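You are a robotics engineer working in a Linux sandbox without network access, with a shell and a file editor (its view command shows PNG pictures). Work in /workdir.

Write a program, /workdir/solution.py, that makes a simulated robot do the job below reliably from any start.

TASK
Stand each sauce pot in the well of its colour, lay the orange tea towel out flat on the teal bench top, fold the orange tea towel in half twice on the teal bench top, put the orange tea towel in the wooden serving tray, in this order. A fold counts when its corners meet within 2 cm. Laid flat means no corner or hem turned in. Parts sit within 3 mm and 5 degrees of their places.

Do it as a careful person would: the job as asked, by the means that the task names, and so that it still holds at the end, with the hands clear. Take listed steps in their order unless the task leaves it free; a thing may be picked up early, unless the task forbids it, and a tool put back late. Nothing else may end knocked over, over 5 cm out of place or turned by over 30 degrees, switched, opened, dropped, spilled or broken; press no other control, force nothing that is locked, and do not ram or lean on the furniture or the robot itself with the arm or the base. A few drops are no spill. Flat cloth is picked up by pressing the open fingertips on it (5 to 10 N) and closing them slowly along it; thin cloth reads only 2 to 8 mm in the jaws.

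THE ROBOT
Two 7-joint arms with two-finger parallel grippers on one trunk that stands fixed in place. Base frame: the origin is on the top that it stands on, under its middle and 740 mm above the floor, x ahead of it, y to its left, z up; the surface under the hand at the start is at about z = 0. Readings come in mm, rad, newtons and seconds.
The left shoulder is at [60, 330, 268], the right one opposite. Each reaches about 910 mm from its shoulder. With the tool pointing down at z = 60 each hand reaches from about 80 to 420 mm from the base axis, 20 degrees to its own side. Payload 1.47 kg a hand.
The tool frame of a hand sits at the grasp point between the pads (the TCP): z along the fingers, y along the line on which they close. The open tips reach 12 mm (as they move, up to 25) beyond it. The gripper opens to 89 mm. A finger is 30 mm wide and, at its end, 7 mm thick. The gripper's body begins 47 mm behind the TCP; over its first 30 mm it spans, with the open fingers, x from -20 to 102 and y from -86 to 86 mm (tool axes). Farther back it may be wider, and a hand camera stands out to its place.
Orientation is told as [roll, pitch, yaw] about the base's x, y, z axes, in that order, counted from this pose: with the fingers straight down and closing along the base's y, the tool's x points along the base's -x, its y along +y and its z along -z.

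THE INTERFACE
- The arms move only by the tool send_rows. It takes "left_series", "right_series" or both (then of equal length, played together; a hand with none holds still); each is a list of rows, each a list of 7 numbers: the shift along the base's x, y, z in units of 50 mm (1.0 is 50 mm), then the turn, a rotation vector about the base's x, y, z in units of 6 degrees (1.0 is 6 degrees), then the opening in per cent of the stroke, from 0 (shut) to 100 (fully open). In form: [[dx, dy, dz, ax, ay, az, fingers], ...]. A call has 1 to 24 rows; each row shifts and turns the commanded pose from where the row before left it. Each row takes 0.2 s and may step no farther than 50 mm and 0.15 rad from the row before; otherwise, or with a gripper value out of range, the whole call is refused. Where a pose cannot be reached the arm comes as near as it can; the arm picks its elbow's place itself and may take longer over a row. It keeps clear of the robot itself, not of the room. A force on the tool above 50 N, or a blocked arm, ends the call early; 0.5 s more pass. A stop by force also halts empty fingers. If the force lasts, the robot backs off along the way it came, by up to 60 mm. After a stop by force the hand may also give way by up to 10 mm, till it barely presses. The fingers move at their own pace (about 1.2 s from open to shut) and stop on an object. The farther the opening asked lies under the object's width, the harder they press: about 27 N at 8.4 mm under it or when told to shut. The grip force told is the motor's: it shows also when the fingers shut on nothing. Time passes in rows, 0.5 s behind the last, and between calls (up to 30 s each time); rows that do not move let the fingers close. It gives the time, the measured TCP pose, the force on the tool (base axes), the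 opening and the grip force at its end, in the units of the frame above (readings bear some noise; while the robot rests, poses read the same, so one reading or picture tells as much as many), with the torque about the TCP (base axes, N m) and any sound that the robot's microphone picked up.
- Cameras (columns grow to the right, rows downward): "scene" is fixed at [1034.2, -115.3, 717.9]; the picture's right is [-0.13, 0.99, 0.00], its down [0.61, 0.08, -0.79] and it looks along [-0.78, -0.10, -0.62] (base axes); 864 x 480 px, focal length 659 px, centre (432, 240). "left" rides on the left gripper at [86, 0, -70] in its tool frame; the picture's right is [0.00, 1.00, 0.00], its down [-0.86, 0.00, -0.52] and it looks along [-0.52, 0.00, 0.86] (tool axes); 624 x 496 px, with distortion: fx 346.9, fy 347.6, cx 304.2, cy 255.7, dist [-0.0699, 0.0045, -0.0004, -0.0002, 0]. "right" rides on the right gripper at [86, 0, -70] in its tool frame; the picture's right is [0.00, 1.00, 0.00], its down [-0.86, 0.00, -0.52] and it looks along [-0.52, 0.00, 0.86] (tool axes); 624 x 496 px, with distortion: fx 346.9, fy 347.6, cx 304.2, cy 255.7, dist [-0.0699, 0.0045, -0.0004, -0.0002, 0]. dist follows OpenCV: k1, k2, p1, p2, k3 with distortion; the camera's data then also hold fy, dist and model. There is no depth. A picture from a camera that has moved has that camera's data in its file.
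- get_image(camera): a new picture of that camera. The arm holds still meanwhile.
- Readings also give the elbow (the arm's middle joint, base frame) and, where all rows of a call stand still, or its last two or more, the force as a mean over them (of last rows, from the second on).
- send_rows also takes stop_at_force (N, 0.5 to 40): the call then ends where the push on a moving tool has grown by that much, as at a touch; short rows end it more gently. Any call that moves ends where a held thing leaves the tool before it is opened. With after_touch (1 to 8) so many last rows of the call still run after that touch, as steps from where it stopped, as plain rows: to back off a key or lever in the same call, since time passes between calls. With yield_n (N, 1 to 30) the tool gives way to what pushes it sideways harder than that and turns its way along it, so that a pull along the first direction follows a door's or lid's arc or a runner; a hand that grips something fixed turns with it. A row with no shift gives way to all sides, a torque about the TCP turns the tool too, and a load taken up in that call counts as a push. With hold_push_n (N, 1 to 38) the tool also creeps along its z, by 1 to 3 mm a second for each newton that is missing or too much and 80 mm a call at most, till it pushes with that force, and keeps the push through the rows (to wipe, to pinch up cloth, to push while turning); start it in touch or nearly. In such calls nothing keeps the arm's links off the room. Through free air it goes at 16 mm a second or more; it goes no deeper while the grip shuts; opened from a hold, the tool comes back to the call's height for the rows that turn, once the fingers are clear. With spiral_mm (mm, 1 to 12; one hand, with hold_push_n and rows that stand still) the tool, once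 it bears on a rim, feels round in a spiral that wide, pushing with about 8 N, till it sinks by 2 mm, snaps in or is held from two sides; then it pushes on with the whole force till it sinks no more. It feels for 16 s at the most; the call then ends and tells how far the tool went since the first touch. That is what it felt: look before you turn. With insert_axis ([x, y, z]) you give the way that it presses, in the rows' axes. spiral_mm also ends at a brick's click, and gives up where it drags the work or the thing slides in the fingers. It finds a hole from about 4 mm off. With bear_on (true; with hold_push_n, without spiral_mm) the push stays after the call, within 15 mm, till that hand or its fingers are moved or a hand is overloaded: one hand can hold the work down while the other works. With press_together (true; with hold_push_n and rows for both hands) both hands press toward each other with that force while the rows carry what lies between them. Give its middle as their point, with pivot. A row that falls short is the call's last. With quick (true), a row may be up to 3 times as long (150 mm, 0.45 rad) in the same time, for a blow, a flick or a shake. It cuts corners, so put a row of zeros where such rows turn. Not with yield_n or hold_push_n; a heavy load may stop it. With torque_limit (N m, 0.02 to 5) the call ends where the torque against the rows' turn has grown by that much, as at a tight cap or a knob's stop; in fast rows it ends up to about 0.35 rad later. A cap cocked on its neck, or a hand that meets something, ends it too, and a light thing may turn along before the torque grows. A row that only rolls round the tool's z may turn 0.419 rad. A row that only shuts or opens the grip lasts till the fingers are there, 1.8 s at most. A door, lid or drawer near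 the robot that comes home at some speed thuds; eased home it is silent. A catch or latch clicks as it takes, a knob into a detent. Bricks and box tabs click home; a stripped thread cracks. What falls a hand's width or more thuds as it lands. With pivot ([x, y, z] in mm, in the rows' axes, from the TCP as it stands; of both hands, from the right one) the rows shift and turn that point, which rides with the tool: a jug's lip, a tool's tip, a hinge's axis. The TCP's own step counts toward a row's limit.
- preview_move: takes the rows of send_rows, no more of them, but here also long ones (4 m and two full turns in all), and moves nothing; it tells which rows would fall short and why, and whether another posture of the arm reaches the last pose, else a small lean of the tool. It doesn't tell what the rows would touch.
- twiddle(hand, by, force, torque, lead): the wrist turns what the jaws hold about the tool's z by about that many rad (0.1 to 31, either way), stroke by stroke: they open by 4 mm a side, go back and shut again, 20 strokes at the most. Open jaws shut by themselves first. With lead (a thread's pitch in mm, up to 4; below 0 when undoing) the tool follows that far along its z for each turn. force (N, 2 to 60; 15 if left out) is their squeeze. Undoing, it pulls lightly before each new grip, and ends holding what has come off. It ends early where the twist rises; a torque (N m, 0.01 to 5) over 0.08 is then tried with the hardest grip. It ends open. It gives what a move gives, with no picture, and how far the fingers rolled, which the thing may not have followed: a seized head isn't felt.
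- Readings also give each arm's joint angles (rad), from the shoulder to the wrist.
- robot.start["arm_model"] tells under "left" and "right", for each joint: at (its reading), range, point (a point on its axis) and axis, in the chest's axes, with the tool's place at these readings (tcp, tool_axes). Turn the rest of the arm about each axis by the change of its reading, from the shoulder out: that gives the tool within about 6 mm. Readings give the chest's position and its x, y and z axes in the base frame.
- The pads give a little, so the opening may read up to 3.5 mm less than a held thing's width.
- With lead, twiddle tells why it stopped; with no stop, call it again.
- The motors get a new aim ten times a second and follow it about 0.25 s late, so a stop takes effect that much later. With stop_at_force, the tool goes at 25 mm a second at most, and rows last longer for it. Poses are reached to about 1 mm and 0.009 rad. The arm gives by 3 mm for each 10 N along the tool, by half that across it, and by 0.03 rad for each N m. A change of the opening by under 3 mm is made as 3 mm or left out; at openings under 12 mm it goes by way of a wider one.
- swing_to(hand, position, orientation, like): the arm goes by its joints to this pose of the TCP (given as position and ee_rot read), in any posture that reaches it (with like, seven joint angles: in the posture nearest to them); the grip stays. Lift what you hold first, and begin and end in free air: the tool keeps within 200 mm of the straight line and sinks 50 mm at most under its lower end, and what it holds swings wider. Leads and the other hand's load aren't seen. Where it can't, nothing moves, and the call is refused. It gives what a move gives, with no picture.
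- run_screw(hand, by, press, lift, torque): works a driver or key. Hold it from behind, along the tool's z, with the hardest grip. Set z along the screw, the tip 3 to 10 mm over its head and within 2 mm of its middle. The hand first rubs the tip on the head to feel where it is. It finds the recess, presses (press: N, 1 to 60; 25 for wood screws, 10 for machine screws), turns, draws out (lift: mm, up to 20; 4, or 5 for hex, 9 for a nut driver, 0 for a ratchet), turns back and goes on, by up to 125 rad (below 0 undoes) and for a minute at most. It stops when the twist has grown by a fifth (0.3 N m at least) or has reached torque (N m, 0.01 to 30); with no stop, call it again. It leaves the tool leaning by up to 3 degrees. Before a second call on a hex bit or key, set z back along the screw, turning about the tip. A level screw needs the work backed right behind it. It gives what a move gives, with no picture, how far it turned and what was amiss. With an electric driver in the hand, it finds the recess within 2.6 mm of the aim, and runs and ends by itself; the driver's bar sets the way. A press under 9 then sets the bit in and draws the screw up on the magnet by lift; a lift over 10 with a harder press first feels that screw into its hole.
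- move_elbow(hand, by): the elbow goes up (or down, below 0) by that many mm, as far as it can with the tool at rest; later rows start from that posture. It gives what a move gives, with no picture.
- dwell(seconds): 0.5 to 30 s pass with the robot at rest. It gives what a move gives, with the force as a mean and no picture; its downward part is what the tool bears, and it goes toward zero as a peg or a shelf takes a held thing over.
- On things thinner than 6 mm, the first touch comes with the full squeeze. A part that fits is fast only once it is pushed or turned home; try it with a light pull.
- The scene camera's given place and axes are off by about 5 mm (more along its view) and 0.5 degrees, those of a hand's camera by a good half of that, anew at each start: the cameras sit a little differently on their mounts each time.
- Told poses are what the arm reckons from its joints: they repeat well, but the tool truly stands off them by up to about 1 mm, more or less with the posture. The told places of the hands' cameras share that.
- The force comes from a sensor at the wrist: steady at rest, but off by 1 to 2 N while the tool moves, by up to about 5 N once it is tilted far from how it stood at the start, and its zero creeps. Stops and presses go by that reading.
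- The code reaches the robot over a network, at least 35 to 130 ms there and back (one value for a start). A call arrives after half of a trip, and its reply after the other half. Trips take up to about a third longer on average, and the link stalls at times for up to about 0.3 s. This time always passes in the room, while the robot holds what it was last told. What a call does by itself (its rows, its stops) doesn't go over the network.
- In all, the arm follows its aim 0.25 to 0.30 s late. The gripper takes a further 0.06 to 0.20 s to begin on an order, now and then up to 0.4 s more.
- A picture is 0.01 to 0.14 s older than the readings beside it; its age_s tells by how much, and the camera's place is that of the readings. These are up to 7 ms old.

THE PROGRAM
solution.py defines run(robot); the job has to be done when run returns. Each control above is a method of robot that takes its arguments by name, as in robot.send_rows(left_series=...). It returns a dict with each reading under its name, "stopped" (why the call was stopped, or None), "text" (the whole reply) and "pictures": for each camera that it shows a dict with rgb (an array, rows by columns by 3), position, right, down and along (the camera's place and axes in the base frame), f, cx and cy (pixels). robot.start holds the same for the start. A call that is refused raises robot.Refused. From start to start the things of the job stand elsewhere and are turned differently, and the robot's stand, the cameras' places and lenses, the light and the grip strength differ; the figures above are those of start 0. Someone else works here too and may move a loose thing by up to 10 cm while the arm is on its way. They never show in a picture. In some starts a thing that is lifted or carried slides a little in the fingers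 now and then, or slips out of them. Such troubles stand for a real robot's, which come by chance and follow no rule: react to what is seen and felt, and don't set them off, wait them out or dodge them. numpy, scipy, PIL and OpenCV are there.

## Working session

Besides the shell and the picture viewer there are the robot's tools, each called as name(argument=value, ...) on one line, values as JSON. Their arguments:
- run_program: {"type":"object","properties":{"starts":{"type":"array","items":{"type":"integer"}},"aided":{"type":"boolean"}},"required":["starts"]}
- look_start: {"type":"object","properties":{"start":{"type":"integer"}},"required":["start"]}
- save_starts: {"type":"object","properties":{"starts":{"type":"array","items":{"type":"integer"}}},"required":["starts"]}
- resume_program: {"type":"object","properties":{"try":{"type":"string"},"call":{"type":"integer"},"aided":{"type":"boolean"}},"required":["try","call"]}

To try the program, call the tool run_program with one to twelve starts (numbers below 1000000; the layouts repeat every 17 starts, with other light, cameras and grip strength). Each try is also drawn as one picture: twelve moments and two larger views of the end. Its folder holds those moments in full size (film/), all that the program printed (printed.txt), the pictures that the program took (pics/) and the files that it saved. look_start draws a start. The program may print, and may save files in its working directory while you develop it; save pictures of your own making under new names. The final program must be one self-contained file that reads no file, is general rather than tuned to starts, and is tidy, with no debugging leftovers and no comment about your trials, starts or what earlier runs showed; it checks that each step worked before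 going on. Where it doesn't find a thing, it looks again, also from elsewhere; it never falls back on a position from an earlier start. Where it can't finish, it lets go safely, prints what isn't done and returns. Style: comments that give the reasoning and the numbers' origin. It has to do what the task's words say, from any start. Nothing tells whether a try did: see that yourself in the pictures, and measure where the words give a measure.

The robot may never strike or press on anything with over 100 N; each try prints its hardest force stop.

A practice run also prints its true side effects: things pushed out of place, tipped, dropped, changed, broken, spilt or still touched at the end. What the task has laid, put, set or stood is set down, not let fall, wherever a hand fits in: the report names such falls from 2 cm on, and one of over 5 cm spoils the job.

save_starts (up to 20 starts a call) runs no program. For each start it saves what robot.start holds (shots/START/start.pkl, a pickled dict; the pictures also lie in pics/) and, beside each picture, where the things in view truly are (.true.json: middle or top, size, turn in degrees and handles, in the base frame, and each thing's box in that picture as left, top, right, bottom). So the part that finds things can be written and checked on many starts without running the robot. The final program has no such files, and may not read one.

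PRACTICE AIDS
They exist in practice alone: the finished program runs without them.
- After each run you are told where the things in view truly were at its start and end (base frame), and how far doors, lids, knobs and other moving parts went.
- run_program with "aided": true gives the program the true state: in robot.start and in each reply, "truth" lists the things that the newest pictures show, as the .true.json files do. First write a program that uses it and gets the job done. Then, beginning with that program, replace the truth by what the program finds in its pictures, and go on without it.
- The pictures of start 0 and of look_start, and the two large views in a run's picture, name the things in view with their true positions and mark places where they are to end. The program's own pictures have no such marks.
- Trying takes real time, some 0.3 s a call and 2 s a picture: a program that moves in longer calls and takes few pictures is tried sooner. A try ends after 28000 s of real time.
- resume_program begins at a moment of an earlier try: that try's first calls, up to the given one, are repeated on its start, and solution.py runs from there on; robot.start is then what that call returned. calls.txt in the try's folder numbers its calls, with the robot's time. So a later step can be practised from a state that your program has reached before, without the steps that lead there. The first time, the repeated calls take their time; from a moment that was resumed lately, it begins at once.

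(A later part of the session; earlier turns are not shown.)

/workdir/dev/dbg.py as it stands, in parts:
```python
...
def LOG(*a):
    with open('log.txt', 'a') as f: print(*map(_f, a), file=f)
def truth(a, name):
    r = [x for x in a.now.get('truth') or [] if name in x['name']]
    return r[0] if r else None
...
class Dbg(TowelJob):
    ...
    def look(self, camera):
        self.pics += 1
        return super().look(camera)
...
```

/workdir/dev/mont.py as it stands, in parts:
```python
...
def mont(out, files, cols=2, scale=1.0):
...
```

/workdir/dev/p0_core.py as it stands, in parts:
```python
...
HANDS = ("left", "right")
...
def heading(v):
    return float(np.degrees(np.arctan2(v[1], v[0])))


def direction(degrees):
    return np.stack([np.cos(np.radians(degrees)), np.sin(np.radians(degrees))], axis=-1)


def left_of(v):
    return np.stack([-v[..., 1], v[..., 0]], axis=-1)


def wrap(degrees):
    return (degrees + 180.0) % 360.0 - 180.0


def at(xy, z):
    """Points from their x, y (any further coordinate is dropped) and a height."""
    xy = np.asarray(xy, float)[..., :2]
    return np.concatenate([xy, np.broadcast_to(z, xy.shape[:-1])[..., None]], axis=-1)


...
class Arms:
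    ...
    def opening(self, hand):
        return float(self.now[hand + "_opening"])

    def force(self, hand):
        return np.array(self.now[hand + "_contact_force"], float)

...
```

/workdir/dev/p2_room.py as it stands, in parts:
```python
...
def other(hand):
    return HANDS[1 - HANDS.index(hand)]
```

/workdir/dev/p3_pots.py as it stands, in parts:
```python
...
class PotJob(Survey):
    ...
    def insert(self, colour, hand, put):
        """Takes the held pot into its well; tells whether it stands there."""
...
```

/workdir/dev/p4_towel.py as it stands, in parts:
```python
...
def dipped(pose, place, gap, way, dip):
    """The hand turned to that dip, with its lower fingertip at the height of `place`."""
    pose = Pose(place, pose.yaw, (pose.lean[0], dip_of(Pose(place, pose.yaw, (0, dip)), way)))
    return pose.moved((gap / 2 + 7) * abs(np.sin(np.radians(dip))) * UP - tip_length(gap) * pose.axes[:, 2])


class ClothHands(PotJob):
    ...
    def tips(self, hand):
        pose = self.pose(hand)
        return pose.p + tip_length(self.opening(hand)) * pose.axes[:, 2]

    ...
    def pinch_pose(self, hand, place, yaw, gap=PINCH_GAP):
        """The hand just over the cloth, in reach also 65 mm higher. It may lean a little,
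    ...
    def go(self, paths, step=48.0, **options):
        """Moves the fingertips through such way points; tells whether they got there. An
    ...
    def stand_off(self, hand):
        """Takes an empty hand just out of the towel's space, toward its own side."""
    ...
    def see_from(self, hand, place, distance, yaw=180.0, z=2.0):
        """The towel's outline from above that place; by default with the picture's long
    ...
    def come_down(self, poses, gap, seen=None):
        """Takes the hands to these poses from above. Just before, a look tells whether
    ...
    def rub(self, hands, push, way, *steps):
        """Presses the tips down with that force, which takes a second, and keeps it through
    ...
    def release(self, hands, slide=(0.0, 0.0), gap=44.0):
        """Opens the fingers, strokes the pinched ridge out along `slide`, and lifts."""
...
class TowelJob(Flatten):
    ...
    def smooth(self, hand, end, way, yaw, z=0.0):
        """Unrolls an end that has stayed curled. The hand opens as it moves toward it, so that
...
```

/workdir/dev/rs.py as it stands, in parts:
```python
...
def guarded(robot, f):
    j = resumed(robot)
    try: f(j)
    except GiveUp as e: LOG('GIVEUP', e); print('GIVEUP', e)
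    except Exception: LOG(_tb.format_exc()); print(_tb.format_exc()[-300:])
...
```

View /workdir/v/a.png

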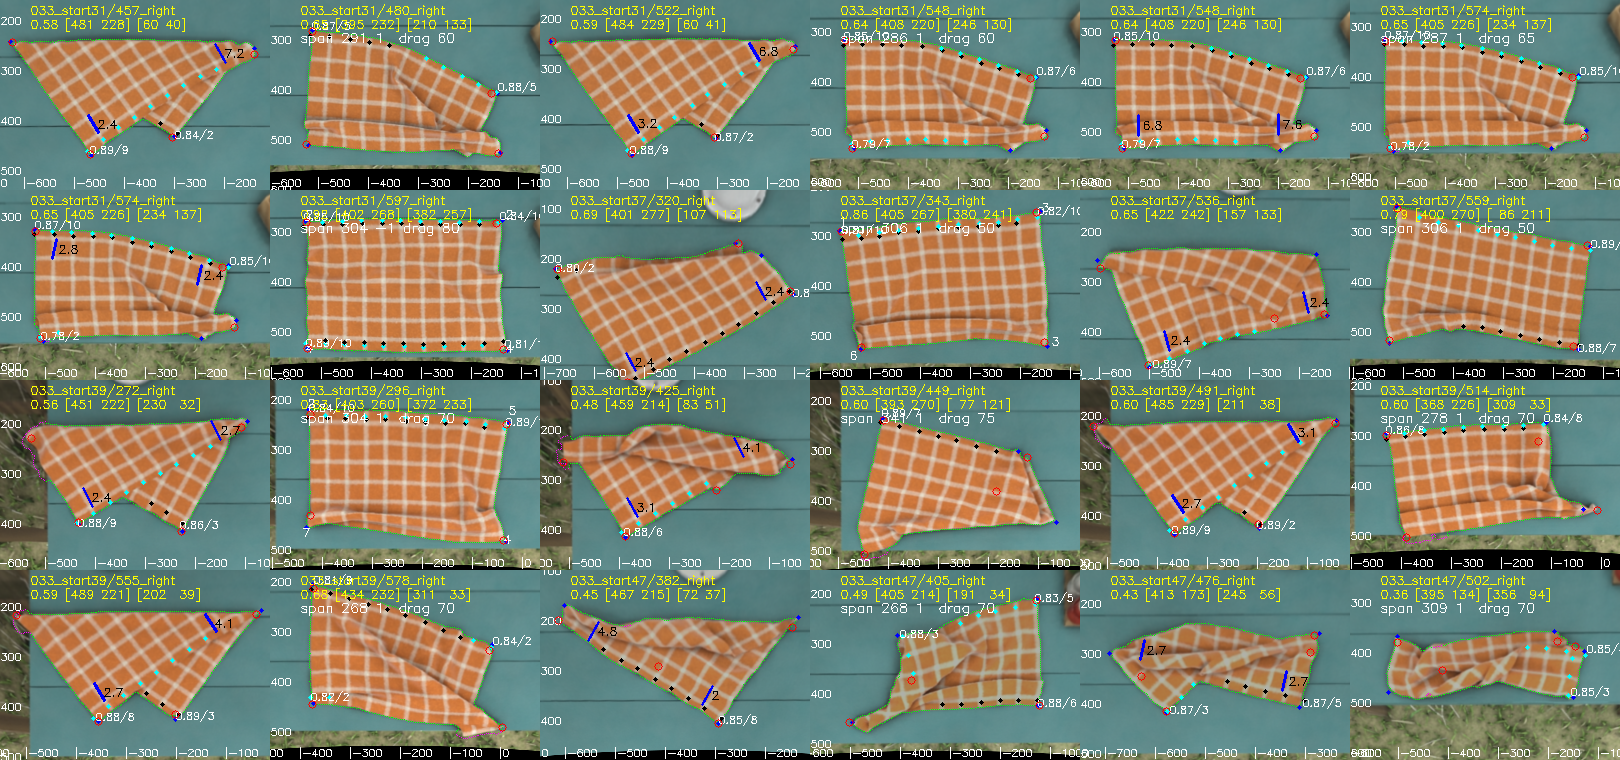

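```bash
cd /workdir; for s in 35 37 41 45 48; do echo "== $s"; sed -n '/^STATE 1/,$p' runs/033_start$s/log.txt | grep -E "^(STATE [012]|  pinch|TRAY|  pic)" | sed -E 's/\(\[[^]]*\] [-0-9.]+ (\[[^]]*\])\)/\1/' | cut -c1-215 | head -${N:-22}; done; cat dev/xl.py
```

```text
== 35
STATE 1 510
  pinch ((right [355,-414,3] 180 3.2)) 517
  pic #50 right t 523 (0.484 [402,146] [384,134] [400,141] [1.02,2.4,0.78,2.08] 1) {22 [[416,-51,1],[411,-444,7],[414,-449,7],[419,-61,1]] 0.49}
STATE 1 523
  pinch ((right [360,-415,2] 181 3.2)) 530
  pic #52 right t 536 (0.48 [397,146] [380,132] [394,144] [0.7,3.6,1.6,9.7] 1) {18 [[417,-53,1],[409,-436,1],[418,-444,10],[420,-63,1]] 0.49}
STATE 1 536
  pinch ((right [358,-411,2] 180 10.8)) 542
  pic #55 right t 561 (0.25 [206,144] [199,137] [206,142] [6.4,4.8,6.8,1.9] 1) {31 [[418,-49,1],[419,-75,18],[418,-55,8],[422,-56,1]] 0.27}
STATE 2 561
TRAY left [355,-49] -180 -158 [278,433,22] 23.9 569
  pinch ((left [355,-101,2] 180 11.9)) 577
  pic #59 left t 593 False {63 [[427,-195,16],[422,-224,37],[419,-200,33],[429,-204,16]] 0.15}
  pic #60 right t 597 (0.147 [152,120] [140,106] [151,119] [14.4,7.6,5.8,18.3] 1) {63 [[427,-195,16],[422,-224,37],[419,-200,33],[429,-204,16]] 0.15}
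  pic #61 right t 599 (0.145 [153,120] [137,99] [151,120] [16.2,7.8,8.7,24.7] 0.984) {63 [[427,-195,16],[422,-224,37],[419,-200,33],[429,-204,16]] 0.15}
  pic #62 right t 601 (0.156 [163,134] [128,103] [161,134] [0.5,8.6,13.4,8.4] 0.833) {63 [[427,-195,16],[422,-224,37],[419,-200,33],[429,-204,16]] 0.15}
  pinch ((right [416,-288,9] 136 4.3)) 610
  pic #63 left t 623 (0.285 [284,155] [180,39] [269,150] [37.8,7.0,10.2,5.7] 0.556) {187 [[347,-329,1],[383,-423,140],[377,-340,5],[358,-176,21]] 0.35}
  pic #64 right t 634 (0.391 [304,203] [147,102] [277,197] [3.2,10.6,3.0,16.5] 0.998) {64 [[347,-328,1],[378,-451,2],[375,-343,4],[358,-176,21]] 0.39}
  pic #65 right t 638 (0.369 [322,212] [105,112] [289,203] [5.0,20.8,8.4,75.1] 0.567) {64 [[347,-328,1],[378,-451,2],[375,-343,4],[358,-176,21]] 0.39}
  pinch ((right [356,-201,2] 289 1.9)) 651
  pic #66 right t 660 (0.389 [305,201] [150,105] [281,195] [4.0,6.0,6.7,19.9] 1) {64 [[347,-325,1],[376,-449,2],[375,-339,4],[363,-174,22]] 0.39}
== 37
STATE 1 562
  pinch ((right [345,-520,2] 180 11.6)) 570
  pic #61 right t 588 (0.274 [234,158] [211,135] [231,151] [22.9,1.3,4.8,0.6] 1) {28 [[407,-156,1],[421,-316,8],[396,-170,7],[409,-156,6]] 0.3}
  pic #62 right t 591 (0.237 [237,165] [139,134] [235,153] [22,2150,85,1] 0.658) {28 [[407,-156,1],[421,-316,8],[396,-170,7],[409,-156,6]] 0.3}
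  pinch ((right [399,-359,6] 126 2.8)) 600
  pic #63 left t 615 (0.213 [244,162] [67.2,46.0] [234,160] [2.2,54.1,61.3,11.4] 0.72) {178 [[369,-512,1],[355,-524,60],[331,-417,11],[278,-325,2]] 0.25}
  pic #64 right t 626 (0.358 [348,194] [67.9,41.3] [344,178] [1.7,5.2,30.0,11.1] 0.98) {38 [[391,-544,5],[351,-582,6],[322,-462,5],[215,-393,7]] 0.34}
  pic #65 right t 628 (0.349 [345,191] [67.5,38.9] [343,174] [0.5,5.2,21.3,17.4] 1) {38 [[391,-544,5],[351,-582,6],[322,-462,5],[215,-393,7]] 0.34}
  pic #66 right t 635 (0.214 [231,214] [100,39] [188,195] [26,1,5,118] 0.742) {38 [[391,-544,5],[351,-582,6],[322,-462,5],[215,-393,7]] 0.34}
  pinch ((right [226,-419,7] 289 3.6)) 641
  pic #67 left t 661 (0.363 [354,184] [106,36] [329,176] [367,8,48,4] 0.741) {189 [[363,-469,1],[281,-205,5],[383,-368,1],[356,-575,160]] 0.38}
  pic #68 left t 664 (0.116 [147,133] [56.1,74.4] [138,129] [0.1,18.2,40.5,35.3] 0.687) {189 [[363,-469,1],[281,-205,5],[383,-368,1],[356,-575,160]] 0.38}
  pinch ((left [290,-230,2] 104 2.4)) 676
  pic #69 right t 702 (0.57 [438,241] [70.1,35.7] [438,224] [2.3,5.9,30.6,27.9] 0.988) {30 [[461,-515,7],[243,-225,11],[427,-368,1],[242,-669,1]] 0.56}
  pic #70 right t 703 (0.565 [448,239] [68.2,34.1] [447,226] [3.2,6.4,21.0,24.2] 1) {30 [[461,-515,7],[243,-225,11],[427,-368,1],[242,-669,1]] 0.56}
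  pic #71 right t 706 (0.492 [452,251] [68.9,37.1] [448,235] [5,5,133,2144] 0.576) {30 [[461,-515,7],[243,-225,11],[427,-368,1],[242,-669,1]] 0.56}
  pinch ((right [436,-512,2] 168 2.4)) 714
  pic #72 left t 729 (0.36 [347,165] [198,33] [334,163] [12.0,2.1,3.9,2.7] 0.848) {177 [[359,-575,176],[391,-259,4],[330,-256,1],[369,-413,1]] 0.32}
  pic #73 left t 731 (0.139 [162,152] [45.0,62.7] [161,150] [40.4,12.6,10.8,13.3] 0.682) {177 [[359,-575,176],[391,-259,4],[330,-256,1],[369,-413,1]] 0.32}
  pinch ((left [259,-235,3] 113 2.8)) 744
  pic #74 right t 772 (0.646 [420,241] [158,133] [393,229] [1.7,8.6,3.8,2.6] 1) {18 [[273,-601,12],[373,-253,6],[365,-153,1],[467,-505,2]] 0.65}
  pinch ((right [417,-469,2] 105 2.4) (left [340,-191,2] 105 2.4)) 785
== 41
STATE 1 684
  pinch ((right [351,-532,2] 180 5.2)) 691
  pic #68 right t 709 (0.242 [204,148] [188,137] [202,144] [5.3,6.4,1.3,0.2] 0.964) {27 [[401,-141,27],[418,-151,1],[420,-146,3],[417,-136,1]] 0.26}
STATE 2 709
TRAY left [350,-128] -180 82 [408,35,22] 18.9 717
  pinch ((left [353,-180,5] 180 4.3)) 724
  pic #71 right t 736 (0.239 [203,147] [187,135] [199,144] [6.3,0.3,3.0,2.1] 0.97) {32 [[401,-148,32],[409,-150,1],[410,-145,3],[406,-137,3]] 0.26}
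STATE 2 736
TRAY left [349,-133] -179 82.1 [408,35,22] 18.9 743
  pinch ((left [351,-185,4] 180 4.3)) 750
  pic #74 right t 761 (0.239 [203,146] [193,132] [199,145] [6.5,1.1,3.6,0.9] 1) {31 [[396,-150,31],[405,-154,1],[403,-147,6],[410,-144,7]] 0.25}
STATE 2 761
TRAY left [348,-138] -177 82.2 [408,36,22] 20.1 769
  pinch ((left [353,-189,3] 183 4.3)) 778
  pic #77 right t 787 (0.236 [202,147] [191,133] [198,144] [6.2,2.8,2.1,0.7] 0.982) {39 [[398,-165,39],[408,-162,1],[401,-157,11],[414,-157,6]] 0.25}
STATE 2 787
TRAY left [353,-148] -177 82.3 [408,36,22] 20 794
  pinch ((left [357,-200,3] 183 4.9)) 801
  pic #80 right t 812 (0.241 [201,146] [194,134] [198,144] [5.5,4.5,2.5,1.5] 1) {33 [[401,-163,33],[408,-158,1],[405,-156,10],[413,-150,10]] 0.26}
STATE 2 812
TRAY left [349,-149] -174 82.2 [408,35,22] 20.2 819
  pinch ((left [355,-200,3] 186 4.9)) 827
== 45
STATE 1 703
  pinch ((right [364,-367,2] 185 6.3)) 710
  pic #62 right t 728 (0.255 [205,148] [200,140] [203,145] [3.0,10.1,1.0,3.5] 1) {25 [[391,6,3],[399,1,8],[388,8,12],[403,-2,1]] 0.27}
STATE 2 728
TRAY left [332,7] 4.03 90.6 [236,501,22] 25.1 738
  pinch ((left [338,-43,4] 4.17 7.8)) 751
  pic #65 right t 763 (0.246 [202,148] [197,135] [200,146] [5.5,4.4,1.2,2.3] 1) {25 [[394,-3,1],[404,-8,6],[395,0,7],[408,-16,1]] 0.25}
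STATE 2 763
TRAY left [336,0] 1.74 91 [236,501,22] 25.2 773
  pinch ((left [339,-51,3] 2.11 4.1)) 786
  pic #68 right t 797 (0.243 [200,147] [195,134] [199,146] [5.2,1.9,0.2,2.9] 1) {30 [[398,-15,2],[411,-19,5],[404,-14,13],[409,-20,1]] 0.25}
STATE 2 797
TRAY left [342,-11] -0.853 91 [236,501,22] 25.3 806
  pinch ((left [344,-63,3] -0.63 5.9)) 820
  pic #71 right t 831 (0.242 [201,147] [195,134] [198,145] [3.96,1.19,2.19,4.33] 1) {32 [[407,-29,4],[415,-30,8],[410,-26,20],[409,-30,1]] 0.26}
STATE 2 831
TRAY left [347,-19] -2.38 90.6 [236,500,22] 25.4 840
  pinch ((left [347,-70,2] -2.6 4.8)) 854
  pic #74 right t 866 (0.242 [198,147] [195,134] [198,145] [5.6,0.7,1.1,3.2] 1) {25 [[411,-35,4],[418,-39,7],[414,-33,7],[410,-36,1]] 0.25}
STATE 2 866
TRAY left [350,-24] -5.91 90.7 [236,501,22] 25.5 875
  pinch ((left [346,-75,2] -6.09 4.8)) 889
== 48
STATE 1 600
  pinch ((right [351,-538,2] 180 3.5)) 606
  pic #69 right t 612 (0.478 [397,143] [384,130] [394,142] [1.0,4.5,5.1,6.2] 1) {29 [[400,-555,20],[417,-180,5],[414,-172,1],[412,-563,4]] 0.49}
STATE 1 612
  pinch ((right [352,-532,3] 180 4.5)) 619
  pic #71 right t 625 (0.469 [391,144] [376,128] [389,141] [6.7,4.7,6.1,9.2] 1) {27 [[390,-553,17],[417,-180,5],[414,-172,1],[408,-563,8]] 0.49}
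STATE 1 625
  pinch ((right [351,-526,2] 180 3.5)) 632
  pic #73 right t 638 (0.465 [390,146] [372,129] [389,141] [9.6,4.7,5.5,7.2] 1) {26 [[385,-552,15],[417,-180,5],[414,-172,1],[407,-561,10]] 0.48}
  pic #74 right t 641 (0.318 [405,147] [164,27] [404,145] [5252,5,9,4] 0.596) {26 [[385,-552,15],[417,-180,5],[414,-172,1],[407,-561,10]] 0.48}
  pinch ((right [397,-190,3] 235 3.2)) 653
  pic #75 left t 669 (0.196 [269,132] [158,29] [234,131] [2.7,8.2,12.9,1.2] 0.785) {179 [[361,-399,1],[366,-573,178],[364,-583,179],[389,-403,1]] 0.26}
  pic #76 right t 680 (0.335 [388,147] [169,41] [388,134] [33.6,31.5,17.0,1.2] 1) {38 [[358,-438,1],[365,-700,12],[369,-704,14],[390,-439,1]] 0.33}
  pic #77 right t 681 (0.335 [390,145] [183,43] [389,134] [36.9,28.7,17.3,4.5] 1) {38 [[358,-438,1],[365,-700,12],[369,-704,14],[390,-439,1]] 0.33}
  pic #78 right t 684 (0.235 [336,140] [156,52] [313,117] [1,127,15,6] 0.565) {38 [[358,-438,1],[365,-700,12],[369,-704,14],[390,-439,1]] 0.33}
  pinch ((right [351,-361,4] 243 4.5)) 692
  pic #79 left t 708 (0.138 [213,112] [117,37] [213,105] [163,37,29,19] 0.81) {187 [[400,-552,102],[299,-354,14],[302,-342,18],[367,-538,67]] 0.2}
  pic #80 right t 719 (0.305 [382,128] [277,36] [382,122] [34.9,96.8,36.6,15.5] 0.946) {54 [[411,-645,1],[306,-357,19],[313,-345,20],[355,-610,1]] 0.29}
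  pic #81 right t 722 (0.301 [381,126] [278,41] [381,121] [20.4,91.5,41.4,22.8] 0.976) {54 [[411,-645,1],[306,-357,19],[313,-345,20],[355,-610,1]] 0.29}
  pic #82 right t 725 (0.123 [263,120] [53.5,18.2] [186,107] [72,130,37,141] 0.636) {54 [[411,-645,1],[306,-357,19],[313,-345,20],[355,-610,1]] 0.29}
  pinch ((right [318,-379,3] 274 4)) 738
  pic #83 left t 754 (0.258 [280,143] [180,34] [251,140] [5.8,6.4,5.0,5.8] 0.744) {189 [[295,-299,16],[366,-581,179],[364,-586,189],[322,-314,1]] 0.33}
def corners(j, tag='', cam='scene'):
    j.look(cam); t = truth(j, 'towel'); LOG('C', tag, '#%d' % j.pics, t and np.array(t['own_corners']), t and t['top_z'], [j.opening(h) for h in HANDS], j.now['time']); return t and np.array(t['own_corners'])
def top(j, d=300., z=8.):
    return j.see_from('right', j.last_seen, d, z=z)
def axis(seen, out):
    mid, yaw, size = seen.box
    ax = max(direction([yaw, yaw + 90, yaw + 180, yaw + 270]), key=lambda d: d @ out)
    return mid + ax * ((seen.points - mid) @ ax).max(), ax
def epinch(j, hand, edge, out, gap, h, yaw, n=8, push=7., beside=6., cap=10.):
    dip = lambda g: min(cap, np.degrees(np.arcsin(min(1, h / (g + 7)))))
    spot = edge - (gap / 2 - beside) * out
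    pose = dipped(j.pinch_pose(hand, spot, yaw, gap), at(spot, 8), gap, out, dip(gap))
    j.come_down({hand: pose}, gap)
    return j.close_on([hand], out, [(-gap / 2 / n, g, dip(g), 1) for g in np.linspace(gap, 0, n + 1)[1:]], 0., push)
def fold2(j, hand, seen, out, gap=40., h=1.5, back=54., lean=0., n=5):
    edge, out = axis(seen, out); far, way = axis(seen, -out)
    yaw = 180 + wrap(2 * (heading(out) + 90)) / 2
    epinch(j, hand, edge, out, gap, h, yaw, n)
    p = j.tips(hand)[:2]; q = far - back * way; R = dist(p, q) / 2; m = (p + q) / 2
    j.go({hand: [(at(m - R * np.cos(a) * way, 16 + 0.75 * R * np.sin(a)), yaw) for a in np.radians(np.arange(20., 181., 20.))]}, 25.)
    if lean: j.move({hand: dipped(j.pose(hand), at(q, 12), 0., way, lean)}, 20.)
    corners(j, 'pre', hand); j.release([hand], gap=44.)
    j.last_seen = far - 100 * way
    return way
def stroke(j, hand, seen, way, start=92., gap=86., dip=-1., push=6.):
    end, way = axis(seen, way); spot = end - start * way
    yaw = 180 + wrap(2 * (heading(way) + 90)) / 2
    j.come_down({hand: dipped(j.pinch_pose(hand, spot, yaw, 0.), at(spot, 12), 0., way, dip)}, 0.)
    j.rub([hand], push, way, (gap / 2, gap, dip, 10))
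    j.lift([hand], 85., 40.)
def lifted(j, hand, p, out, hang=True, land=3.):
    yaw = j.pose(hand).yaw
    j.go({hand: [(at(p - 45 * out, 90), yaw)]}, 25.); corners(j, 'peel', hand)
    if hang:
        j.go({hand: [(at(p - 130 * out, 215), yaw), (at(p - 130 * out, 250), yaw)]}, 25.); corners(j, 'hang', hand)
        j.go({hand: [(at(p - 151 * out, 168), yaw), (at(p - 164 * out, 154), yaw)]}, 14.)
    j.go({hand: [(at(p - land * out, 16), yaw)]}, 14.)
def carry(j, hand, seen, out, gap=56., h=4., hang=True, **k):
    edge, out = axis(seen, out)
    LOG('CARRY', gap, h, k)
    epinch(j, hand, edge, out, gap, h, 180 + wrap(2 * (heading(out) + 90)) / 2, **k)
    lifted(j, hand, j.tips(hand)[:2], out, hang)
    j.release([hand], gap=gap)
```

```bash
cd /workdir; cat dev/rs.py; tail -15 dev/x1.py; cat dev/b.sh; ls dev; cat dev/p0_core.py
```

```text
"""rs.py extra.py TRY:TIME ... : builds solution.py for resuming; prints the call numbers"""
import sys,re,json,pickle,os
S={}
for a in sys.argv[2:]:
    run,t=a.split(':'); t=float(t)
    C=[l.split() for l in open(f'/workdir/runs/{run}/calls.txt') if l[0].isdigit()]
    c=[x for x in C if float(x[1])<=t+.5][-1]
    k=int(run.split('start')[1].split('_')[0]); st={'mount':{}}
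    src=run
    if not any(l.startswith('survey') for l in open(f'/workdir/runs/{run}/log.txt')): src='017_start%d'%k
    for l in open(f'/workdir/runs/{src}/log.txt'):
        if l.startswith('mount'): st['mount'][l.split()[2]]=json.loads(re.search(r'\[.*?\]',l).group())
        if l.startswith('survey'):
            st['bench']=json.loads(re.search(r'\[\[.*?\]\]',l).group()); m=re.search(r'\]\] \((\[.*?\]) ([-0-9.]+)\)',l)
            if m: st['tray']=(json.loads(m.group(1)),float(m.group(2)))
        if l.startswith('area'): st['middle']=json.loads(re.search(r'\[.*?\]',l).group())
    st['k']=k; S[float(c[1])]=st; print(run,c)
p=pickle.load(open('/workdir/shots/0/start.pkl','rb'))
open('/tmp/extra.py','w').write('STATES=%r\nMODEL=%r\n'%(S,{k:p[k] for k in('arm_model','chest position')})+'''
def resumed(robot):
    t = robot.start['time']; st = STATES[min(STATES, key=lambda s: abs(s - t))]
    for k, v in MODEL.items(): robot.start.setdefault(k, v)
    j = Dbg(robot); j.aided = True; j.k = st['k']
    j.bench = np.array(st['bench'], float); j.tray = Tray(*st['tray'])
    for h, m in st['mount'].items(): j.mount[h] = np.array(m)
    j.gap = {h: 0.0 if j.opening(h) < 14 else j.opening(h) for h in HANDS}
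    if 'middle' in st:
        j.well_colours = list(COLOURS); j.pots = {c: (w, FLOOR_Z) for c, w in j.wells.items()}
        j.heap = [(*st['middle'], 0, 0, 0)]; j.choose_sides()
    return j
def guarded(robot, f):
    j = resumed(robot)
    try: f(j)
    except GiveUp as e: LOG('GIVEUP', e); print('GIVEUP', e)
    except Exception: LOG(_tb.format_exc()); print(_tb.format_exc()[-300:])
'''+open(sys.argv[1]).read())
os.system('sh /workdir/dev/b.sh /tmp/extra.py')
    epinch(j, hand, edge, out, gap, h, 180 + wrap(2 * (heading(out) + 90)) / 2, **k)
    lifted(j, hand, j.tips(hand)[:2], out, hang)
    j.release([hand], gap=gap)
def exp(j):
    h = 'right'; Y = np.array([0, 1.]); j.last_seen = j.middle
    j.stand_off('left')
    seen = top(j, 460., 5.)
    way = fold2(j, h, seen, -Y)
    seen = top(j)
    stroke(j, h, seen, way)
    seen = top(j)
    for hh in (4., 5.5, 3.):
        carry(j, h, seen, Y, h=hh)
        seen = top(j)
def run(robot): guarded(robot, exp)
cd /workdir; cat dev/p0_core.py dev/p1_see.py dev/p1t_see.py dev/p2_room.py dev/p3_pots.py dev/p4_towel.py dev/dbg.py "$@" > solution.py; python3 -c "import ast;ast.parse(open(\"solution.py\").read())"; date
b.sh
base0.py
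c1.py
c2.py
c3.py
c4.py
c5.py
dbg.py
e1.py
e2.py
e3.py
e4.py
e5.py
e6.py
e7.py
k1.py
lay.py
lp.py
mock.py
mont.py
o1.py
p0_core.py
p1_see.py
p1t_see.py
p2_room.py
p3_pots.py
p4_towel.py
pl.py
pv.py
pv2.py
rp.py
rs.py
sg.py
sm.py
t1.py
t2.py
t3.py
t4.py
t5.py
t6.py
tl.py
tl.sh
top.py
x1.py
xl.py
import itertools
from collections import namedtuple
from functools import cached_property

import cv2
import numpy as np
from scipy import ndimage, optimize, signal
from scipy.spatial.transform import Rotation

HANDS = ("left", "right")
UP = np.array([0.0, 0.0, 1.0])
TOOL_DOWN = np.diag([-1.0, 1.0, -1.0])   # tool axes at roll = pitch = yaw = 0
TEAL = np.array([0.345, 0.51, 0.51])     # the bench's colour in a neutral picture
STROKE = 89.0                            # mm between the fully open fingers


class GiveUp(Exception):
    """A step cannot be finished; the message says what is not done."""


# ----------------------------------------------------------------- geometry

def unit(v):
    return np.asarray(v, float) / max(np.linalg.norm(v), 1e-9)


def dist(a, b):
    return float(np.linalg.norm(np.subtract(a, b)))


def heading(v):
    return float(np.degrees(np.arctan2(v[1], v[0])))


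def direction(degrees):
    return np.stack([np.cos(np.radians(degrees)), np.sin(np.radians(degrees))], axis=-1)


def left_of(v):
    return np.stack([-v[..., 1], v[..., 0]], axis=-1)


def wrap(degrees):
    return (degrees + 180.0) % 360.0 - 180.0


def at(xy, z):
    """Points from their x, y (any further coordinate is dropped) and a height."""
    xy = np.asarray(xy, float)[..., :2]
    return np.concatenate([xy, np.broadcast_to(z, xy.shape[:-1])[..., None]], axis=-1)


def climb(score, start, span):
    """The best point of `score` within `span` of `start`, by ever finer grids."""
    square = np.array(list(itertools.product(range(-6, 7), repeat=2)), float)
    for step in (span / 6, span / 24, span / 96):
        places = start + step * square
        scores = score(places)
        start = places[scores.argmax()]
    return start, float(scores.max())


class Pose:
    """A tool pose: the TCP, the yaw and the lean, in degrees. The camera sits on the
    side opposite to direction(yaw) and looks that way. The lean tells how far the
    fingers point away from straight down: toward direction(yaw), and to its left."""

    def __init__(self, p, yaw, lean=(0.0, 0.0)):
        self.p, self.yaw, self.lean = np.array(p, float), float(yaw), np.array(lean, float)

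    @classmethod
    def leaning(cls, p, yaw, level):
        """The same, with the lean given as a vector in the base's x and y."""
        return cls(p, yaw, (np.dot(level, direction(yaw)), np.dot(level, direction(yaw + 90))))

    @classmethod
    def of(cls, p, axes):
        level = np.degrees(np.arccos(np.clip(-axes[2, 2], -1, 1))) * unit(axes[:2, 2])
        upright = (cls(p, 0.0, level).axes @ TOOL_DOWN).T @ axes
        return cls.leaning(p, heading(-upright[:2, 0]), level)

    @property
    def axes(self):
        tilt = Rotation.from_rotvec([self.lean[1], -self.lean[0], 0.0], degrees=True)
        return (Rotation.from_euler("z", self.yaw, degrees=True) * tilt).as_matrix() @ TOOL_DOWN

    def moved(self, shift):
        return Pose(self.p + shift, self.yaw, self.lean)

    def to(self, p):
        return Pose(p, self.yaw, self.lean)

    def toward(self, other, s):
        return Pose(self.p + s * (other.p - self.p), self.yaw + s * (other.yaw - self.yaw),
                    self.lean + s * (other.lean - self.lean))


class View:
    """One picture with its camera model."""

    def __init__(self, picture, mount=np.zeros(6)):
        self.picture = picture
        self.rgb = np.ascontiguousarray(picture["rgb"])
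        told = np.array([picture[k] for k in ("right", "down", "along")], float).T
        # `mount` is how far the camera truly sits off its told place, in its own axes.
        self.origin = np.array(picture["position"], float) + told @ mount[:3]
        self.axes = told @ Rotation.from_rotvec(mount[3:], degrees=True).as_matrix()
        self.K = np.array([[picture["f"], 0, picture["cx"]],
                           [0, picture.get("fy", picture["f"]), picture["cy"]], [0, 0, 1.0]])
        self.lens = np.array(picture.get("dist", np.zeros(5)), float)

    def project(self, points):
        """Pixels of base-frame points; far outside the picture for those not in front."""
        points = np.asarray(points, float)
        c = (points.reshape(-1, 3) - self.origin) @ self.axes
        x, y = (c[:, :2] / np.maximum(c[:, 2:], 1e-3)).T
        r2 = np.minimum(x * x + y * y, 3.0)   # the lens polynomial holds only in the picture
        k1, k2, p1, p2, k3 = self.lens[:5]
        radial = 1 + r2 * (k1 + r2 * (k2 + r2 * k3))
        u = x * radial + 2 * p1 * x * y + p2 * (r2 + 2 * x * x)
        v = y * radial + 2 * p2 * x * y + p1 * (r2 + 2 * y * y)
        pixels = np.c_[u, v] * self.K[[0, 1], [0, 1]] + self.K[:2, 2]
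        pixels[c[:, 2] < 1] = -1e4
        return np.clip(pixels, -1e4, 1e4).reshape(points.shape[:-1] + (2,))

    def rays(self, pixels):
        flat = cv2.undistortPoints(np.asarray(pixels, float).reshape(-1, 1, 2), self.K, self.lens)
        rays = np.c_[flat.reshape(-1, 2), np.ones(len(flat))] @ self.axes.T
        return rays / np.linalg.norm(rays, axis=1, keepdims=True)

    def on_level(self, pixels, z):
        """x, y where the pixels' rays meet the level plane at height z."""
        rays = self.rays(pixels)
        reach = (z - self.origin[2]) / np.minimum(rays[:, 2:], -1e-3)
        return (self.origin + rays * reach)[:, :2].reshape(np.shape(pixels))

    def sample(self, image, points):
        """The image's values at base-frame points; 0 outside the picture."""
        pixels = self.project(points).astype(np.float32)
        count = pixels.size // 2
        block = np.resize(pixels, (count // 1024 + 1, 1024, 2))   # remap limits a side's length
        values = cv2.remap(np.asarray(image, np.float32), block, None, cv2.INTER_LINEAR)
        return values.reshape(block.size // 2, -1)[:count].reshape(pixels.shape[:-1] + image.shape[2:])

    @cached_property
    def colour(self):
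        """The picture, smoothed and scaled so that the bench has its usual teal:
        that takes out each camera's brightness and colour cast."""
        rgb = cv2.GaussianBlur(self.rgb.astype(np.float32) / 255.0, (0, 0), 0.7)
        h, s, v = cv2.split(cv2.cvtColor(rgb, cv2.COLOR_RGB2HSV))
        bench = (h > 140) & (h < 220) & (s > 0.15) & (v > 0.25)
        if bench.mean() < 0.02:
            return rgb
        return rgb * (TEAL / np.median(rgb[bench], axis=0)).astype(np.float32)

    @cached_property
    def pale(self):
        """Blue over green: mango 0.4, towel 0.53, wood 0.72, the towel's stripes 0.87.
        Unlike the hue, that also holds where a bright picture's red is cut off."""
        return self.colour[..., 2] / np.maximum(self.colour[..., 1], 0.02)

    @cached_property
    def mask(self):
        """Pixels by material. Each limit lies between the hues of the balanced
        materials: chilli 5, towel 24, wood 33, mango 44, mint 109, bench 180."""
        h, s, v = cv2.split(cv2.cvtColor(self.colour, cv2.COLOR_RGB2HSV))
        dark = (s < 0.2) & (v < 0.36)
        return {"teal": (h > 150) & (h < 210) & (s > 0.14) & (v > 0.16),
                "red": ((h < 13) | (h > 345)) & (s > 0.42) & (v > 0.2),
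                "yellow": (h > 38) & (h < 66) & (s > 0.46) & (v > 0.3),
                "green": (h > 90) & (h < 135) & (s > 0.28) & (v > 0.18),
                "white": (s < 0.13) & (v > 0.48),
                "wood": (h > 27) & (h < 38) & (s > 0.33) & (s < 0.56) & (v > 0.2),
                "orange": (h > 13) & (v > 0.2) & ((h < 29) & (s > 0.5) | (h < 41) & (np.abs(self.pale - 0.55) < 0.08)),
                "cloth": (self.colour[..., 0] > self.colour[..., 1] - 0.04) & (v > 0.25) & ~dark,
                "dark": dark}


# ------------------------------------------------------------------- motion

def row(a, b, gap):
    """The row from one pose to another, in the interface's units."""
    turn = Rotation.from_matrix(b.axes @ a.axes.T).as_rotvec(degrees=True)
    return np.r_[(b.p - a.p) / 50.0, turn / 6.0, np.clip(100.0 * gap / STROKE, 0.0, 100.0)].round(6).tolist()


class Chain:
    """One arm's joints, from arm_model. The robot follows rows with the least turn of
    its joints, so that the elbow drifts aside; the same rule here foretells where to."""

    def __init__(self, model, chest):
        self.points, self.axes = chest + model["point"], np.array(model["axis"])
        self.zero, self.range = np.array(model["at"]), np.array(model["range"])
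        self.tcp, self.tool = chest + model["tcp"], np.array(model["tool_axes"]).T

    def state(self, joints):
        """A point on each joint's axis, these axes, the TCP and the tool's axes."""
        turn, shift, points, axes = np.eye(3), np.zeros(3), [], []
        for point, axis, angle in zip(self.points, self.axes, joints - self.zero):
            points.append(turn @ point + shift)
            axes.append(turn @ axis)
            step = cv2.Rodrigues(axis * angle)[0]
            turn, shift = turn @ step, shift + turn @ (point - step @ point)
        return np.array(points), np.array(axes), turn @ self.tcp + shift, turn @ self.tool

    def solve(self, joints, p, tool):
        """The nearest joints for a tool pose close by, and the way in which they can
        turn without moving the tool. 300 mm count as much as a radian."""
        for _ in range(2):
            points, axes, tcp, now = self.state(joints)
            rates = np.c_[np.cross(axes, tcp - points) / 300, axes].T
            error = np.r_[(p - tcp) / 300, cv2.Rodrigues(tool @ now.T)[0][:, 0]]
            joints = joints + rates.T @ np.linalg.solve(rates @ rates.T + 1e-4 * np.eye(6), error)
        return joints, np.linalg.svd(rates)[2][6]

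    def follow(self, joints, poses):
        track = [joints]
        for pose in poses:
            track.append(self.solve(track[-1], pose.p, pose.axes)[0])
        return np.array(track)

    def swivels(self, joints, stray):
        """Other postures with the same tool pose, as far as a swing by the joints takes
        the tool no more than `stray` mm off its place."""
        held = self.state(joints)[2:]
        for sign in (1, -1):
            there, free = self.solve(joints, *held)
            way = sign * free
            for _ in range(6):
                there, free = self.solve(there + 0.25 * way, *held)
                way = free * np.sign(free @ way)
                if dist(self.state((joints + there) / 2)[2], held[0]) > stray:
                    break
                yield there


class Arms:
    """Both arms: keeps the latest readings and turns way points into rows."""

    def __init__(self, robot):
        self.robot, self.now = robot, robot.start
        model = robot.start["arm_model"]
        chest = np.array(robot.start["chest position"], float)
        self.chain = {h: Chain(model[h], chest) for h in HANDS}
        self.shoulder = {h: self.chain[h].points[0] for h in HANDS}
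        # The two arms count their joints about the upright in opposite senses.
        self.sense = {h: np.sign(model[h]["axis"][0][2]) for h in HANDS}
        self.gap = {h: float(robot.start[h + "_opening"]) for h in HANDS}
        self.mount = {camera: np.zeros(6) for camera in HANDS + ("scene",)}

    def note(self, reply):
        self.now = {**self.now, **reply}
        return reply

    def bearing(self, hand, p):
        return heading(np.subtract(p[:2], self.shoulder[hand][:2]))

    def twist(self, hand, pose):
        """The wrist's turn from the middle of its range, where the camera is on the
        side away from the shoulder. The joint ends at 175 degrees either way."""
        return wrap(pose.yaw - self.bearing(hand, pose.p) - 180.0)

    def unwound(self, hand, pose):
        """The pose with its yaw counted from that middle: between two such yaws the wrist
        does not cross its stop."""
        return Pose(pose.p, self.bearing(hand, pose.p) + 180.0 + self.twist(hand, pose), pose.lean)

    def pose(self, hand):
        """The measured pose, its yaw counted on through the wrist joint's turn."""
        axes = Rotation.from_euler("xyz", self.now[hand + "_ee_rot"]).as_matrix() @ TOOL_DOWN
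        pose = Pose.of(self.now[hand + "_position"], axes)
        joint = -self.sense[hand] * np.degrees(self.joints(hand)[6])
        near = self.bearing(hand, pose.p) + 180.0 + joint
        pose.yaw = near + wrap(pose.yaw - near)
        return pose

    def joints(self, hand):
        return np.array(self.now[hand + "_joint angles"], float)

    def opening(self, hand):
        return float(self.now[hand + "_opening"])

    def force(self, hand):
        return np.array(self.now[hand + "_contact_force"], float)

    def rows(self, paths, step, row_turn=0.14):
        """Rows through the way points, the hands keeping in time with each other; the
        interface allows 50 mm and 0.15 rad a row."""
        paths = {h: [p] if isinstance(p, Pose) else list(p) for h, p in paths.items()}
        here = {h: self.pose(h) for h in paths}
        series = {h: [] for h in paths}
        for k in range(max(map(len, paths.values()), default=0)):
            there, count = {}, 1
            for h, path in paths.items():
                goal = there[h] = self.unwound(h, path[min(k, len(path) - 1)])
                turn = np.radians(np.hypot(goal.yaw - here[h].yaw, dist(goal.lean, here[h].lean)))
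                count = max(count, int(np.ceil(dist(goal.p, here[h].p) / step)),
                            int(np.ceil(turn / row_turn)))
            for h in paths:
                way = [here[h].toward(there[h], s) for s in np.linspace(0, 1, count + 1)]
                series[h] += [row(a, b, self.gap[h]) for a, b in zip(way, way[1:])]
            here = there
        return series

    def send(self, series, **options):
        """Plays rows, 24 to a call; returns why they were stopped, or None."""
        for k in range(0, max(map(len, series.values()), default=0), 24):
            part = {h + "_series": rows[k:k + 24] for h, rows in series.items()}
            stopped = self.note(self.robot.send_rows(**part, **options))["stopped"]
            if stopped:
                return stopped
        return None

    def move(self, paths, step=48.0, **options):
        return self.send(self.rows(paths, step), **options)

    def reaches(self, paths):
        """Asks the robot whether it could follow these way points from where it is."""
        series = self.rows(paths, step=400.0, row_turn=1.5)
        try:
            reply = self.robot.preview_move(**{h + "_series": r for h, r in series.items()})
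        except self.robot.Refused:
            return False
        return "short" not in reply["text"]

    def off(self, hand, goal):
        """How far the hand is from a pose, in mm; a degree counts as a millimetre."""
        here = self.pose(hand)
        turn = Rotation.from_matrix(goal.axes @ here.axes.T).magnitude()
        return dist(here.p, goal.p) + float(np.degrees(turn))

    def settle(self, hand, goal):
        """A move ends up to 1 mm off its aim; a short step takes most of that out."""
        for _ in range(2):
            if self.off(hand, goal) > 0.6:
                self.move({hand: goal})

    def grip(self, gaps):
        self.gap.update(gaps)
        return self.send({h: [row(self.pose(h), self.pose(h), gap)] for h, gap in gaps.items()})

    def look(self, camera):
        reply = self.note(self.robot.get_image(camera=camera))
        return View(reply["pictures"][camera], self.mount[camera])

    def swing(self, hand, pose, like=None):
        """Goes by the joints, by default to a plain posture: elbow up, wrist near its
        middle. Tells whether the robot did so."""
        if like is None:
            turn = self.sense[hand] * np.radians([self.bearing(hand, pose.p), -self.twist(hand, pose)])
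            like = [turn[0], -0.2, 0.0, 1.9, 0.0, 1.4, turn[1]]
        angles = Rotation.from_matrix(pose.axes @ TOOL_DOWN.T).as_euler("xyz")
        try:
            reply = self.robot.swing_to(hand=hand, position=pose.p.tolist(),
                                        orientation=angles.tolist(), like=[float(a) for a in like])
        except self.robot.Refused:
            return False
        return not self.note(reply)["stopped"]
```

```bash
cd /workdir; cat > dev/xm.py <<'E'
def corners(j, tag='', cam='scene'):
    j.look(cam); t = truth(j, 'towel'); LOG('C', tag, '#%d' % j.pics, t and np.array(t['own_corners']), t and t['top_z'], [j.opening(h) for h in HANDS], j.now['time']); return t and np.array(t['own_corners'])
def top(j, d=330., z=6.):
    j.stand_off('left'); return j.see_from('right', j.last_seen, d, z=z)
def axis(seen, out):
    mid, yaw, size = seen.box
    ax = max(direction([yaw, yaw + 90, yaw + 180, yaw + 270]), key=lambda d: d @ out)
    mine = seen.points[np.abs((seen.points - mid) @ left_of(ax)) < 15]
    return mid + ax * ((mine - mid) @ ax).max(), ax
def feel(j, hand, tag):
    LOG('  F', tag, j.tips(hand), j.pose(hand).lean, j.force(hand), np.array(j.now[hand + '_torque']), j.opening(hand))
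def epinch(j, hand, edge, out, gap, h, n=None, push=7., beside=6., cap=10., slide=1.0, probe=True):
    n = n or round(gap / 7.5); yaw = 180 + wrap(2 * (heading(out) + 90)) / 2
    dip = lambda g: min(cap, np.degrees(np.arcsin(min(1, h / (g + 7)))))
    spot = edge - (gap / 2 - beside) * out
    LOG('EP', hand, edge, dict(gap=gap, h=h, push=push, beside=beside, slide=slide))
    pose = dipped(j.pinch_pose(hand, spot, yaw, gap), at(spot, 8), gap, out, dip(gap))
    j.come_down({hand: pose}, gap); feel(j, hand, 'air')
    if probe:
        j.rub([hand], push, out); feel(j, hand, 'down'); corners(j, 'down', hand)
    j.rub([hand], push, out, *[(-slide * gap / 2 / n, g, dip(g), 1) for g in np.linspace(gap, 0, n + 1)[1:]])
    feel(j, hand, 'shut'); corners(j, 'shut', hand)
def peel(j, hand, out, back=True):
    p, yaw = j.tips(hand)[:2], j.pose(hand).yaw
    j.go({hand: [(at(p - 8 * out, 30), yaw), (at(p - 40 * out, 75), yaw)]}, 25.); corners(j, 'peel', hand)
    if back:
        j.go({hand: [(at(p - 8 * out, 30), yaw), (at(p, 14), yaw)]}, 25.); j.release([hand])
        j.smooth(hand, p + 34 * out, out, yaw)
E
cat dev/xm.py > dev/x1.py; cat >> dev/x1.py <<'E'
def exp(j):
    Y = np.array([0, 1.]); j.last_seen = j.middle
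    for hand, out, h in (('right', -Y, 1.5), ('left', Y, 3.5), ('right', -Y, 3.5), ('left', Y, 1.5)):
        seen = top(j, 460.); j.stand_off(other(hand))
        edge, out = axis(seen, out)
        epinch(j, hand, edge, out, 40., h); peel(j, hand, out)
    top(j, 460.)
def run(robot): guarded(robot, exp)
E
python3 dev/rs.py dev/x1.py 033_start35:510
```

```text
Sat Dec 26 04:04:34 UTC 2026
033_start35 ['320', '510.1', 's', 'get_image']
```

resume_program(try="033_start35", call=320, aided=true)

```text
start 35: the program ran to its end; ended at 636 s after 91 calls; force stops 0; side effects: none; picture: runs/034_start35/film.png
truly, at the start (base frame, mm): wooden serving tray middle [299.0, 352.0, 16.0], turned -164.0 degrees; chilli sauce pot middle [142.0, -191.0, 30.0], turned -109.0 degrees; garlic sauce pot middle [49.0, 97.0, 30.0], turned -7.0 degrees; mint sauce pot middle [134.0, 53.0, 30.0], turned 180.0 degrees; mango sauce pot middle [367.0, 42.0, 30.0], turned 150.0 degrees; orange tea towel middle [406.0, -228.0, 25.0], its own corners [[474.0, -292.0, 16.0], [384.0, -271.0, 1.0], [428.0, -193.0, 27.0], [475.0, -288.0, 44.0]], 19% lying open; teal bench top top [200.0, 100.0, 0.0], turned 90.0 degrees; serving tray top [290.0, 381.0, 6.0], turned -164.0 degrees
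truly, at the end (base frame, mm): wooden serving tray middle [299.0, 351.0, 16.0], turned -164.0 degrees; chilli sauce pot middle [403.0, 251.0, 36.0], turned 38.0 degrees; garlic sauce pot middle [358.0, 238.0, 36.0], turned -22.0 degrees; mint sauce pot middle [311.0, 224.0, 36.0], turned -129.0 degrees; mango sauce pot middle [264.0, 211.0, 36.0], turned -161.0 degrees; orange tea towel middle [357.0, -288.0, 3.0], its own corners [[417.0, -88.0, 1.0], [431.0, -473.0, 1.0], [413.0, -487.0, 2.0], [415.0, -95.0, 3.0]], 52% lying open; teal bench top top [200.0, 100.0, 0.0], turned 90.0 degrees
```

```bash
cd /workdir; cut -c1-200 runs/034_start35/log.txt; cat dev/rp.py; ls runs/034_start35/pics | tail -22 | tr '\n' ' '
```

```text
area 1 [365,-248] 19.6 0.109
  pic #1 right t 513 (0.502 ([354,-248] 90.5 [402,150]) [396,141] [401,143] [1.19,2.83,1.79,4.59] 1) {15 [[414,-46,1],[415,-441,1],[419,-447,2],[418,-56,1]] 0.5}
EP right [355,-447] {40 1.5 7 6 1}
  F air [355,-432,9] [-0.17,-1.6] [0.4,-0.2,-0.3] [0.01,0.06,0.0] 39.7
  F down [356,-432,1] [-0.4,-1.78] [-0.7,0.1,7.9] [0.24,0.14,0.04] 40.5
C down #2 [[414,-46,1],[415,-441,1],[419,-446,2],[418,-56,1]] 15 (39.7 40.5) 519
  F shut [358,-414,2] [-0.7,-9.9] [0.7,-1.8,6.1] [0.03,0.0,0.0] 3.2
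C shut #3 [[415,-46,1],[412,-407,5],[413,-428,1],[418,-56,1]] 23 (39.7 3.2) 522
C peel #4 [[415,-46,1],[379,-413,23],[401,-398,73],[418,-56,1]] 89 (39.7 3.2) 524
  pic #5 right t 538 (0.49 ([354,-274] 91.2 [401,143]) [389,137] [400,142] [2.95,3.62,1.07,2.96] 1) {18 [[415,-75,1],[425,-461,1],[415,-471,1],[418,-85,1]] 0.51}
EP left [350,-76] {40 3.5 7 6 1}
  F air [350,-90,10] [0.0,4.47] [-0.2,-0.1,-0.3] [0.01,-0.01,0.01] 39.7
  F down [351,-91,2] [-0.0,4.18] [-1.3,2.1,7.9] [0.29,0.06,0.02] 40.5
C down #6 [[415,-75,1],[425,-461,1],[415,-471,1],[418,-85,1]] 18 (40.5 39.7) 550
  F shut [351,-112,3] [-0.1,10.7] [-0.8,1.7,7.3] [-0.03,-0.1,0.03] 5.7
C shut #7 [[407,-96,3],[425,-461,1],[415,-471,1],[411,-104,1]] 22 (5.7 39.7) 552
C peel #8 [[421,-84,1],[425,-461,1],[415,-471,1],[405,-131,68]] 77 (1.9 39.7) 554
  pic #9 right t 574 (0.485 ([357,-268] 90 [402,141]) [390,137] [399,140] [4.3,5.4,0.4,3.7] 1) {19 [[422,-72,1],[424,-460,1],[415,-467,2],[413,-78,3]] 0.52}
EP right [357,-465] {40 3.5 7 6 1}
  F air [357,-451,11] [0.17,-4.13] [0.5,-0.7,0.2] [0.09,0.08,0.01] 39.7
  F down [357,-451,1] [-0.17,-3.9] [-3.0,-2.1,9.1] [-0.21,0.19,-0.09] 40.8
C down #10 [[422,-72,1],[425,-460,1],[415,-467,6],[413,-78,3]] 18 (40.5 40.8) 580
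  F shut [359,-431,2] [-0.3,-10.1] [-0.3,-2.9,7.9] [0.07,0.02,0.0] 3.2
C shut #11 [[422,-72,1],[419,-444,6],[411,-453,2],[413,-78,3]] 19 (40.5 3.2) 583
C peel #12 [[422,-72,1],[423,-454,1],[410,-413,79],[413,-78,3]] 90 (40.5 2.7) 585
  pic #13 right t 600 (0.492 ([357,-291] 91.5 [408,144]) [392,137] [406,143] [14.8,4.1,1.1,0.9] 1) {19 [[417,-91,1],[431,-473,1],[412,-488,1],[409,-97,3]] 0.51}
EP left [352,-91] {40 1.5 7 6 1}
  F air [352,-106,9] [-0.29,1.89] [-0.1,-0.2,0.0] [0.02,0.0,0.01] 40.5
  F down [352,-107,1] [-0.29,2.01] [-1.7,1.5,7.5] [0.06,0.06,0.0] 40.8
C down #14 [[417,-91,1],[431,-473,1],[412,-488,1],[409,-97,3]] 19 (40.8 39.7) 611
  F shut [354,-125,2] [-0.1,9.8] [-0.9,4.9,9.6] [0.21,0.06,-0.02] 10.8
C shut #15 [[411,-93,1],[431,-473,1],[413,-487,2],[406,-101,7]] 23 (10.8 39.7) 613
C peel #16 [[406,-131,80],[431,-473,1],[413,-487,2],[402,-144,80]] 92 (10.8 39.7) 615
  pic #17 right t 636 (0.494 ([356,-290] 91.7 [409,144]) [395,137] [407,141] [13.4,4.0,1.1,1.4] 1) {19 [[417,-88,1],[431,-473,1],[413,-487,2],[415,-95,3]] 0.52}
import sys,glob; sys.path.insert(0,'/workdir/dev')
from o1 import *
F=sorted(glob.glob('/workdir/runs/%s/pics/*.png'%sys.argv[1]),key=lambda f:int(f.split('/')[-1].split('_')[0]))
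F=[f for f in F if '/000_' not in f]
I=[int(a) for a in sys.argv[4:]] or range(1,len(F)+1)
ims=[]
for i in I:
    im=cv2.resize(cv2.imread(F[i-1]),None,fx=float(sys.argv[3]),fy=float(sys.argv[3]),interpolation=cv2.INTER_AREA); cv2.putText(im,'#%d'%i,(4,14),0,.5,(0,255,255),1); ims.append(im)
mont('/workdir/v/a.png',ims,int(sys.argv[2]))
397_left.json 397_left.png 399_left.json 399_left.png 413_right.json 413_right.png 418_right.json 418_right.png 420_right.json 420_right.png 422_right.json 422_right.png 433_right.json 433_right.png 441_left.json 441_left.png 443_left.json 443_left.png 445_left.json 445_left.png 458_right.json 458_right.png 
```

```bash
cd /workdir; cat > dev/rc.py <<'E'
"""rc.py run cols idx... : crops round the fingers"""
import sys,glob; sys.path.insert(0,'/workdir/dev')
from o1 import *
F=sorted(glob.glob('/workdir/runs/%s/pics/*.png'%sys.argv[1]),key=lambda f:int(f.split('/')[-1].split('_')[0]))
F=[f for f in F if '/000_' not in f]
off=len(F)-max(int(x) for x in __import__('re').findall(r'#(\d+)',open('/workdir/runs/%s/log.txt'%sys.argv[1]).read()))
ims=[]
for i in map(int,sys.argv[3:]):
    im=cv2.imread(F[i-1+off]); im=cv2.resize(im[60:496,70:540],None,fx=.8,fy=.8,interpolation=cv2.INTER_AREA); cv2.putText(im,'#%d'%i,(4,14),0,.5,(0,255,255),1); ims.append(im)
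mont('/workdir/v/a.png',ims,int(sys.argv[2]))
E
python3 dev/rc.py 034_start35 4 2 6 10 14 3 7 11 15 4 8 12 16
```

```text
(no output)
```

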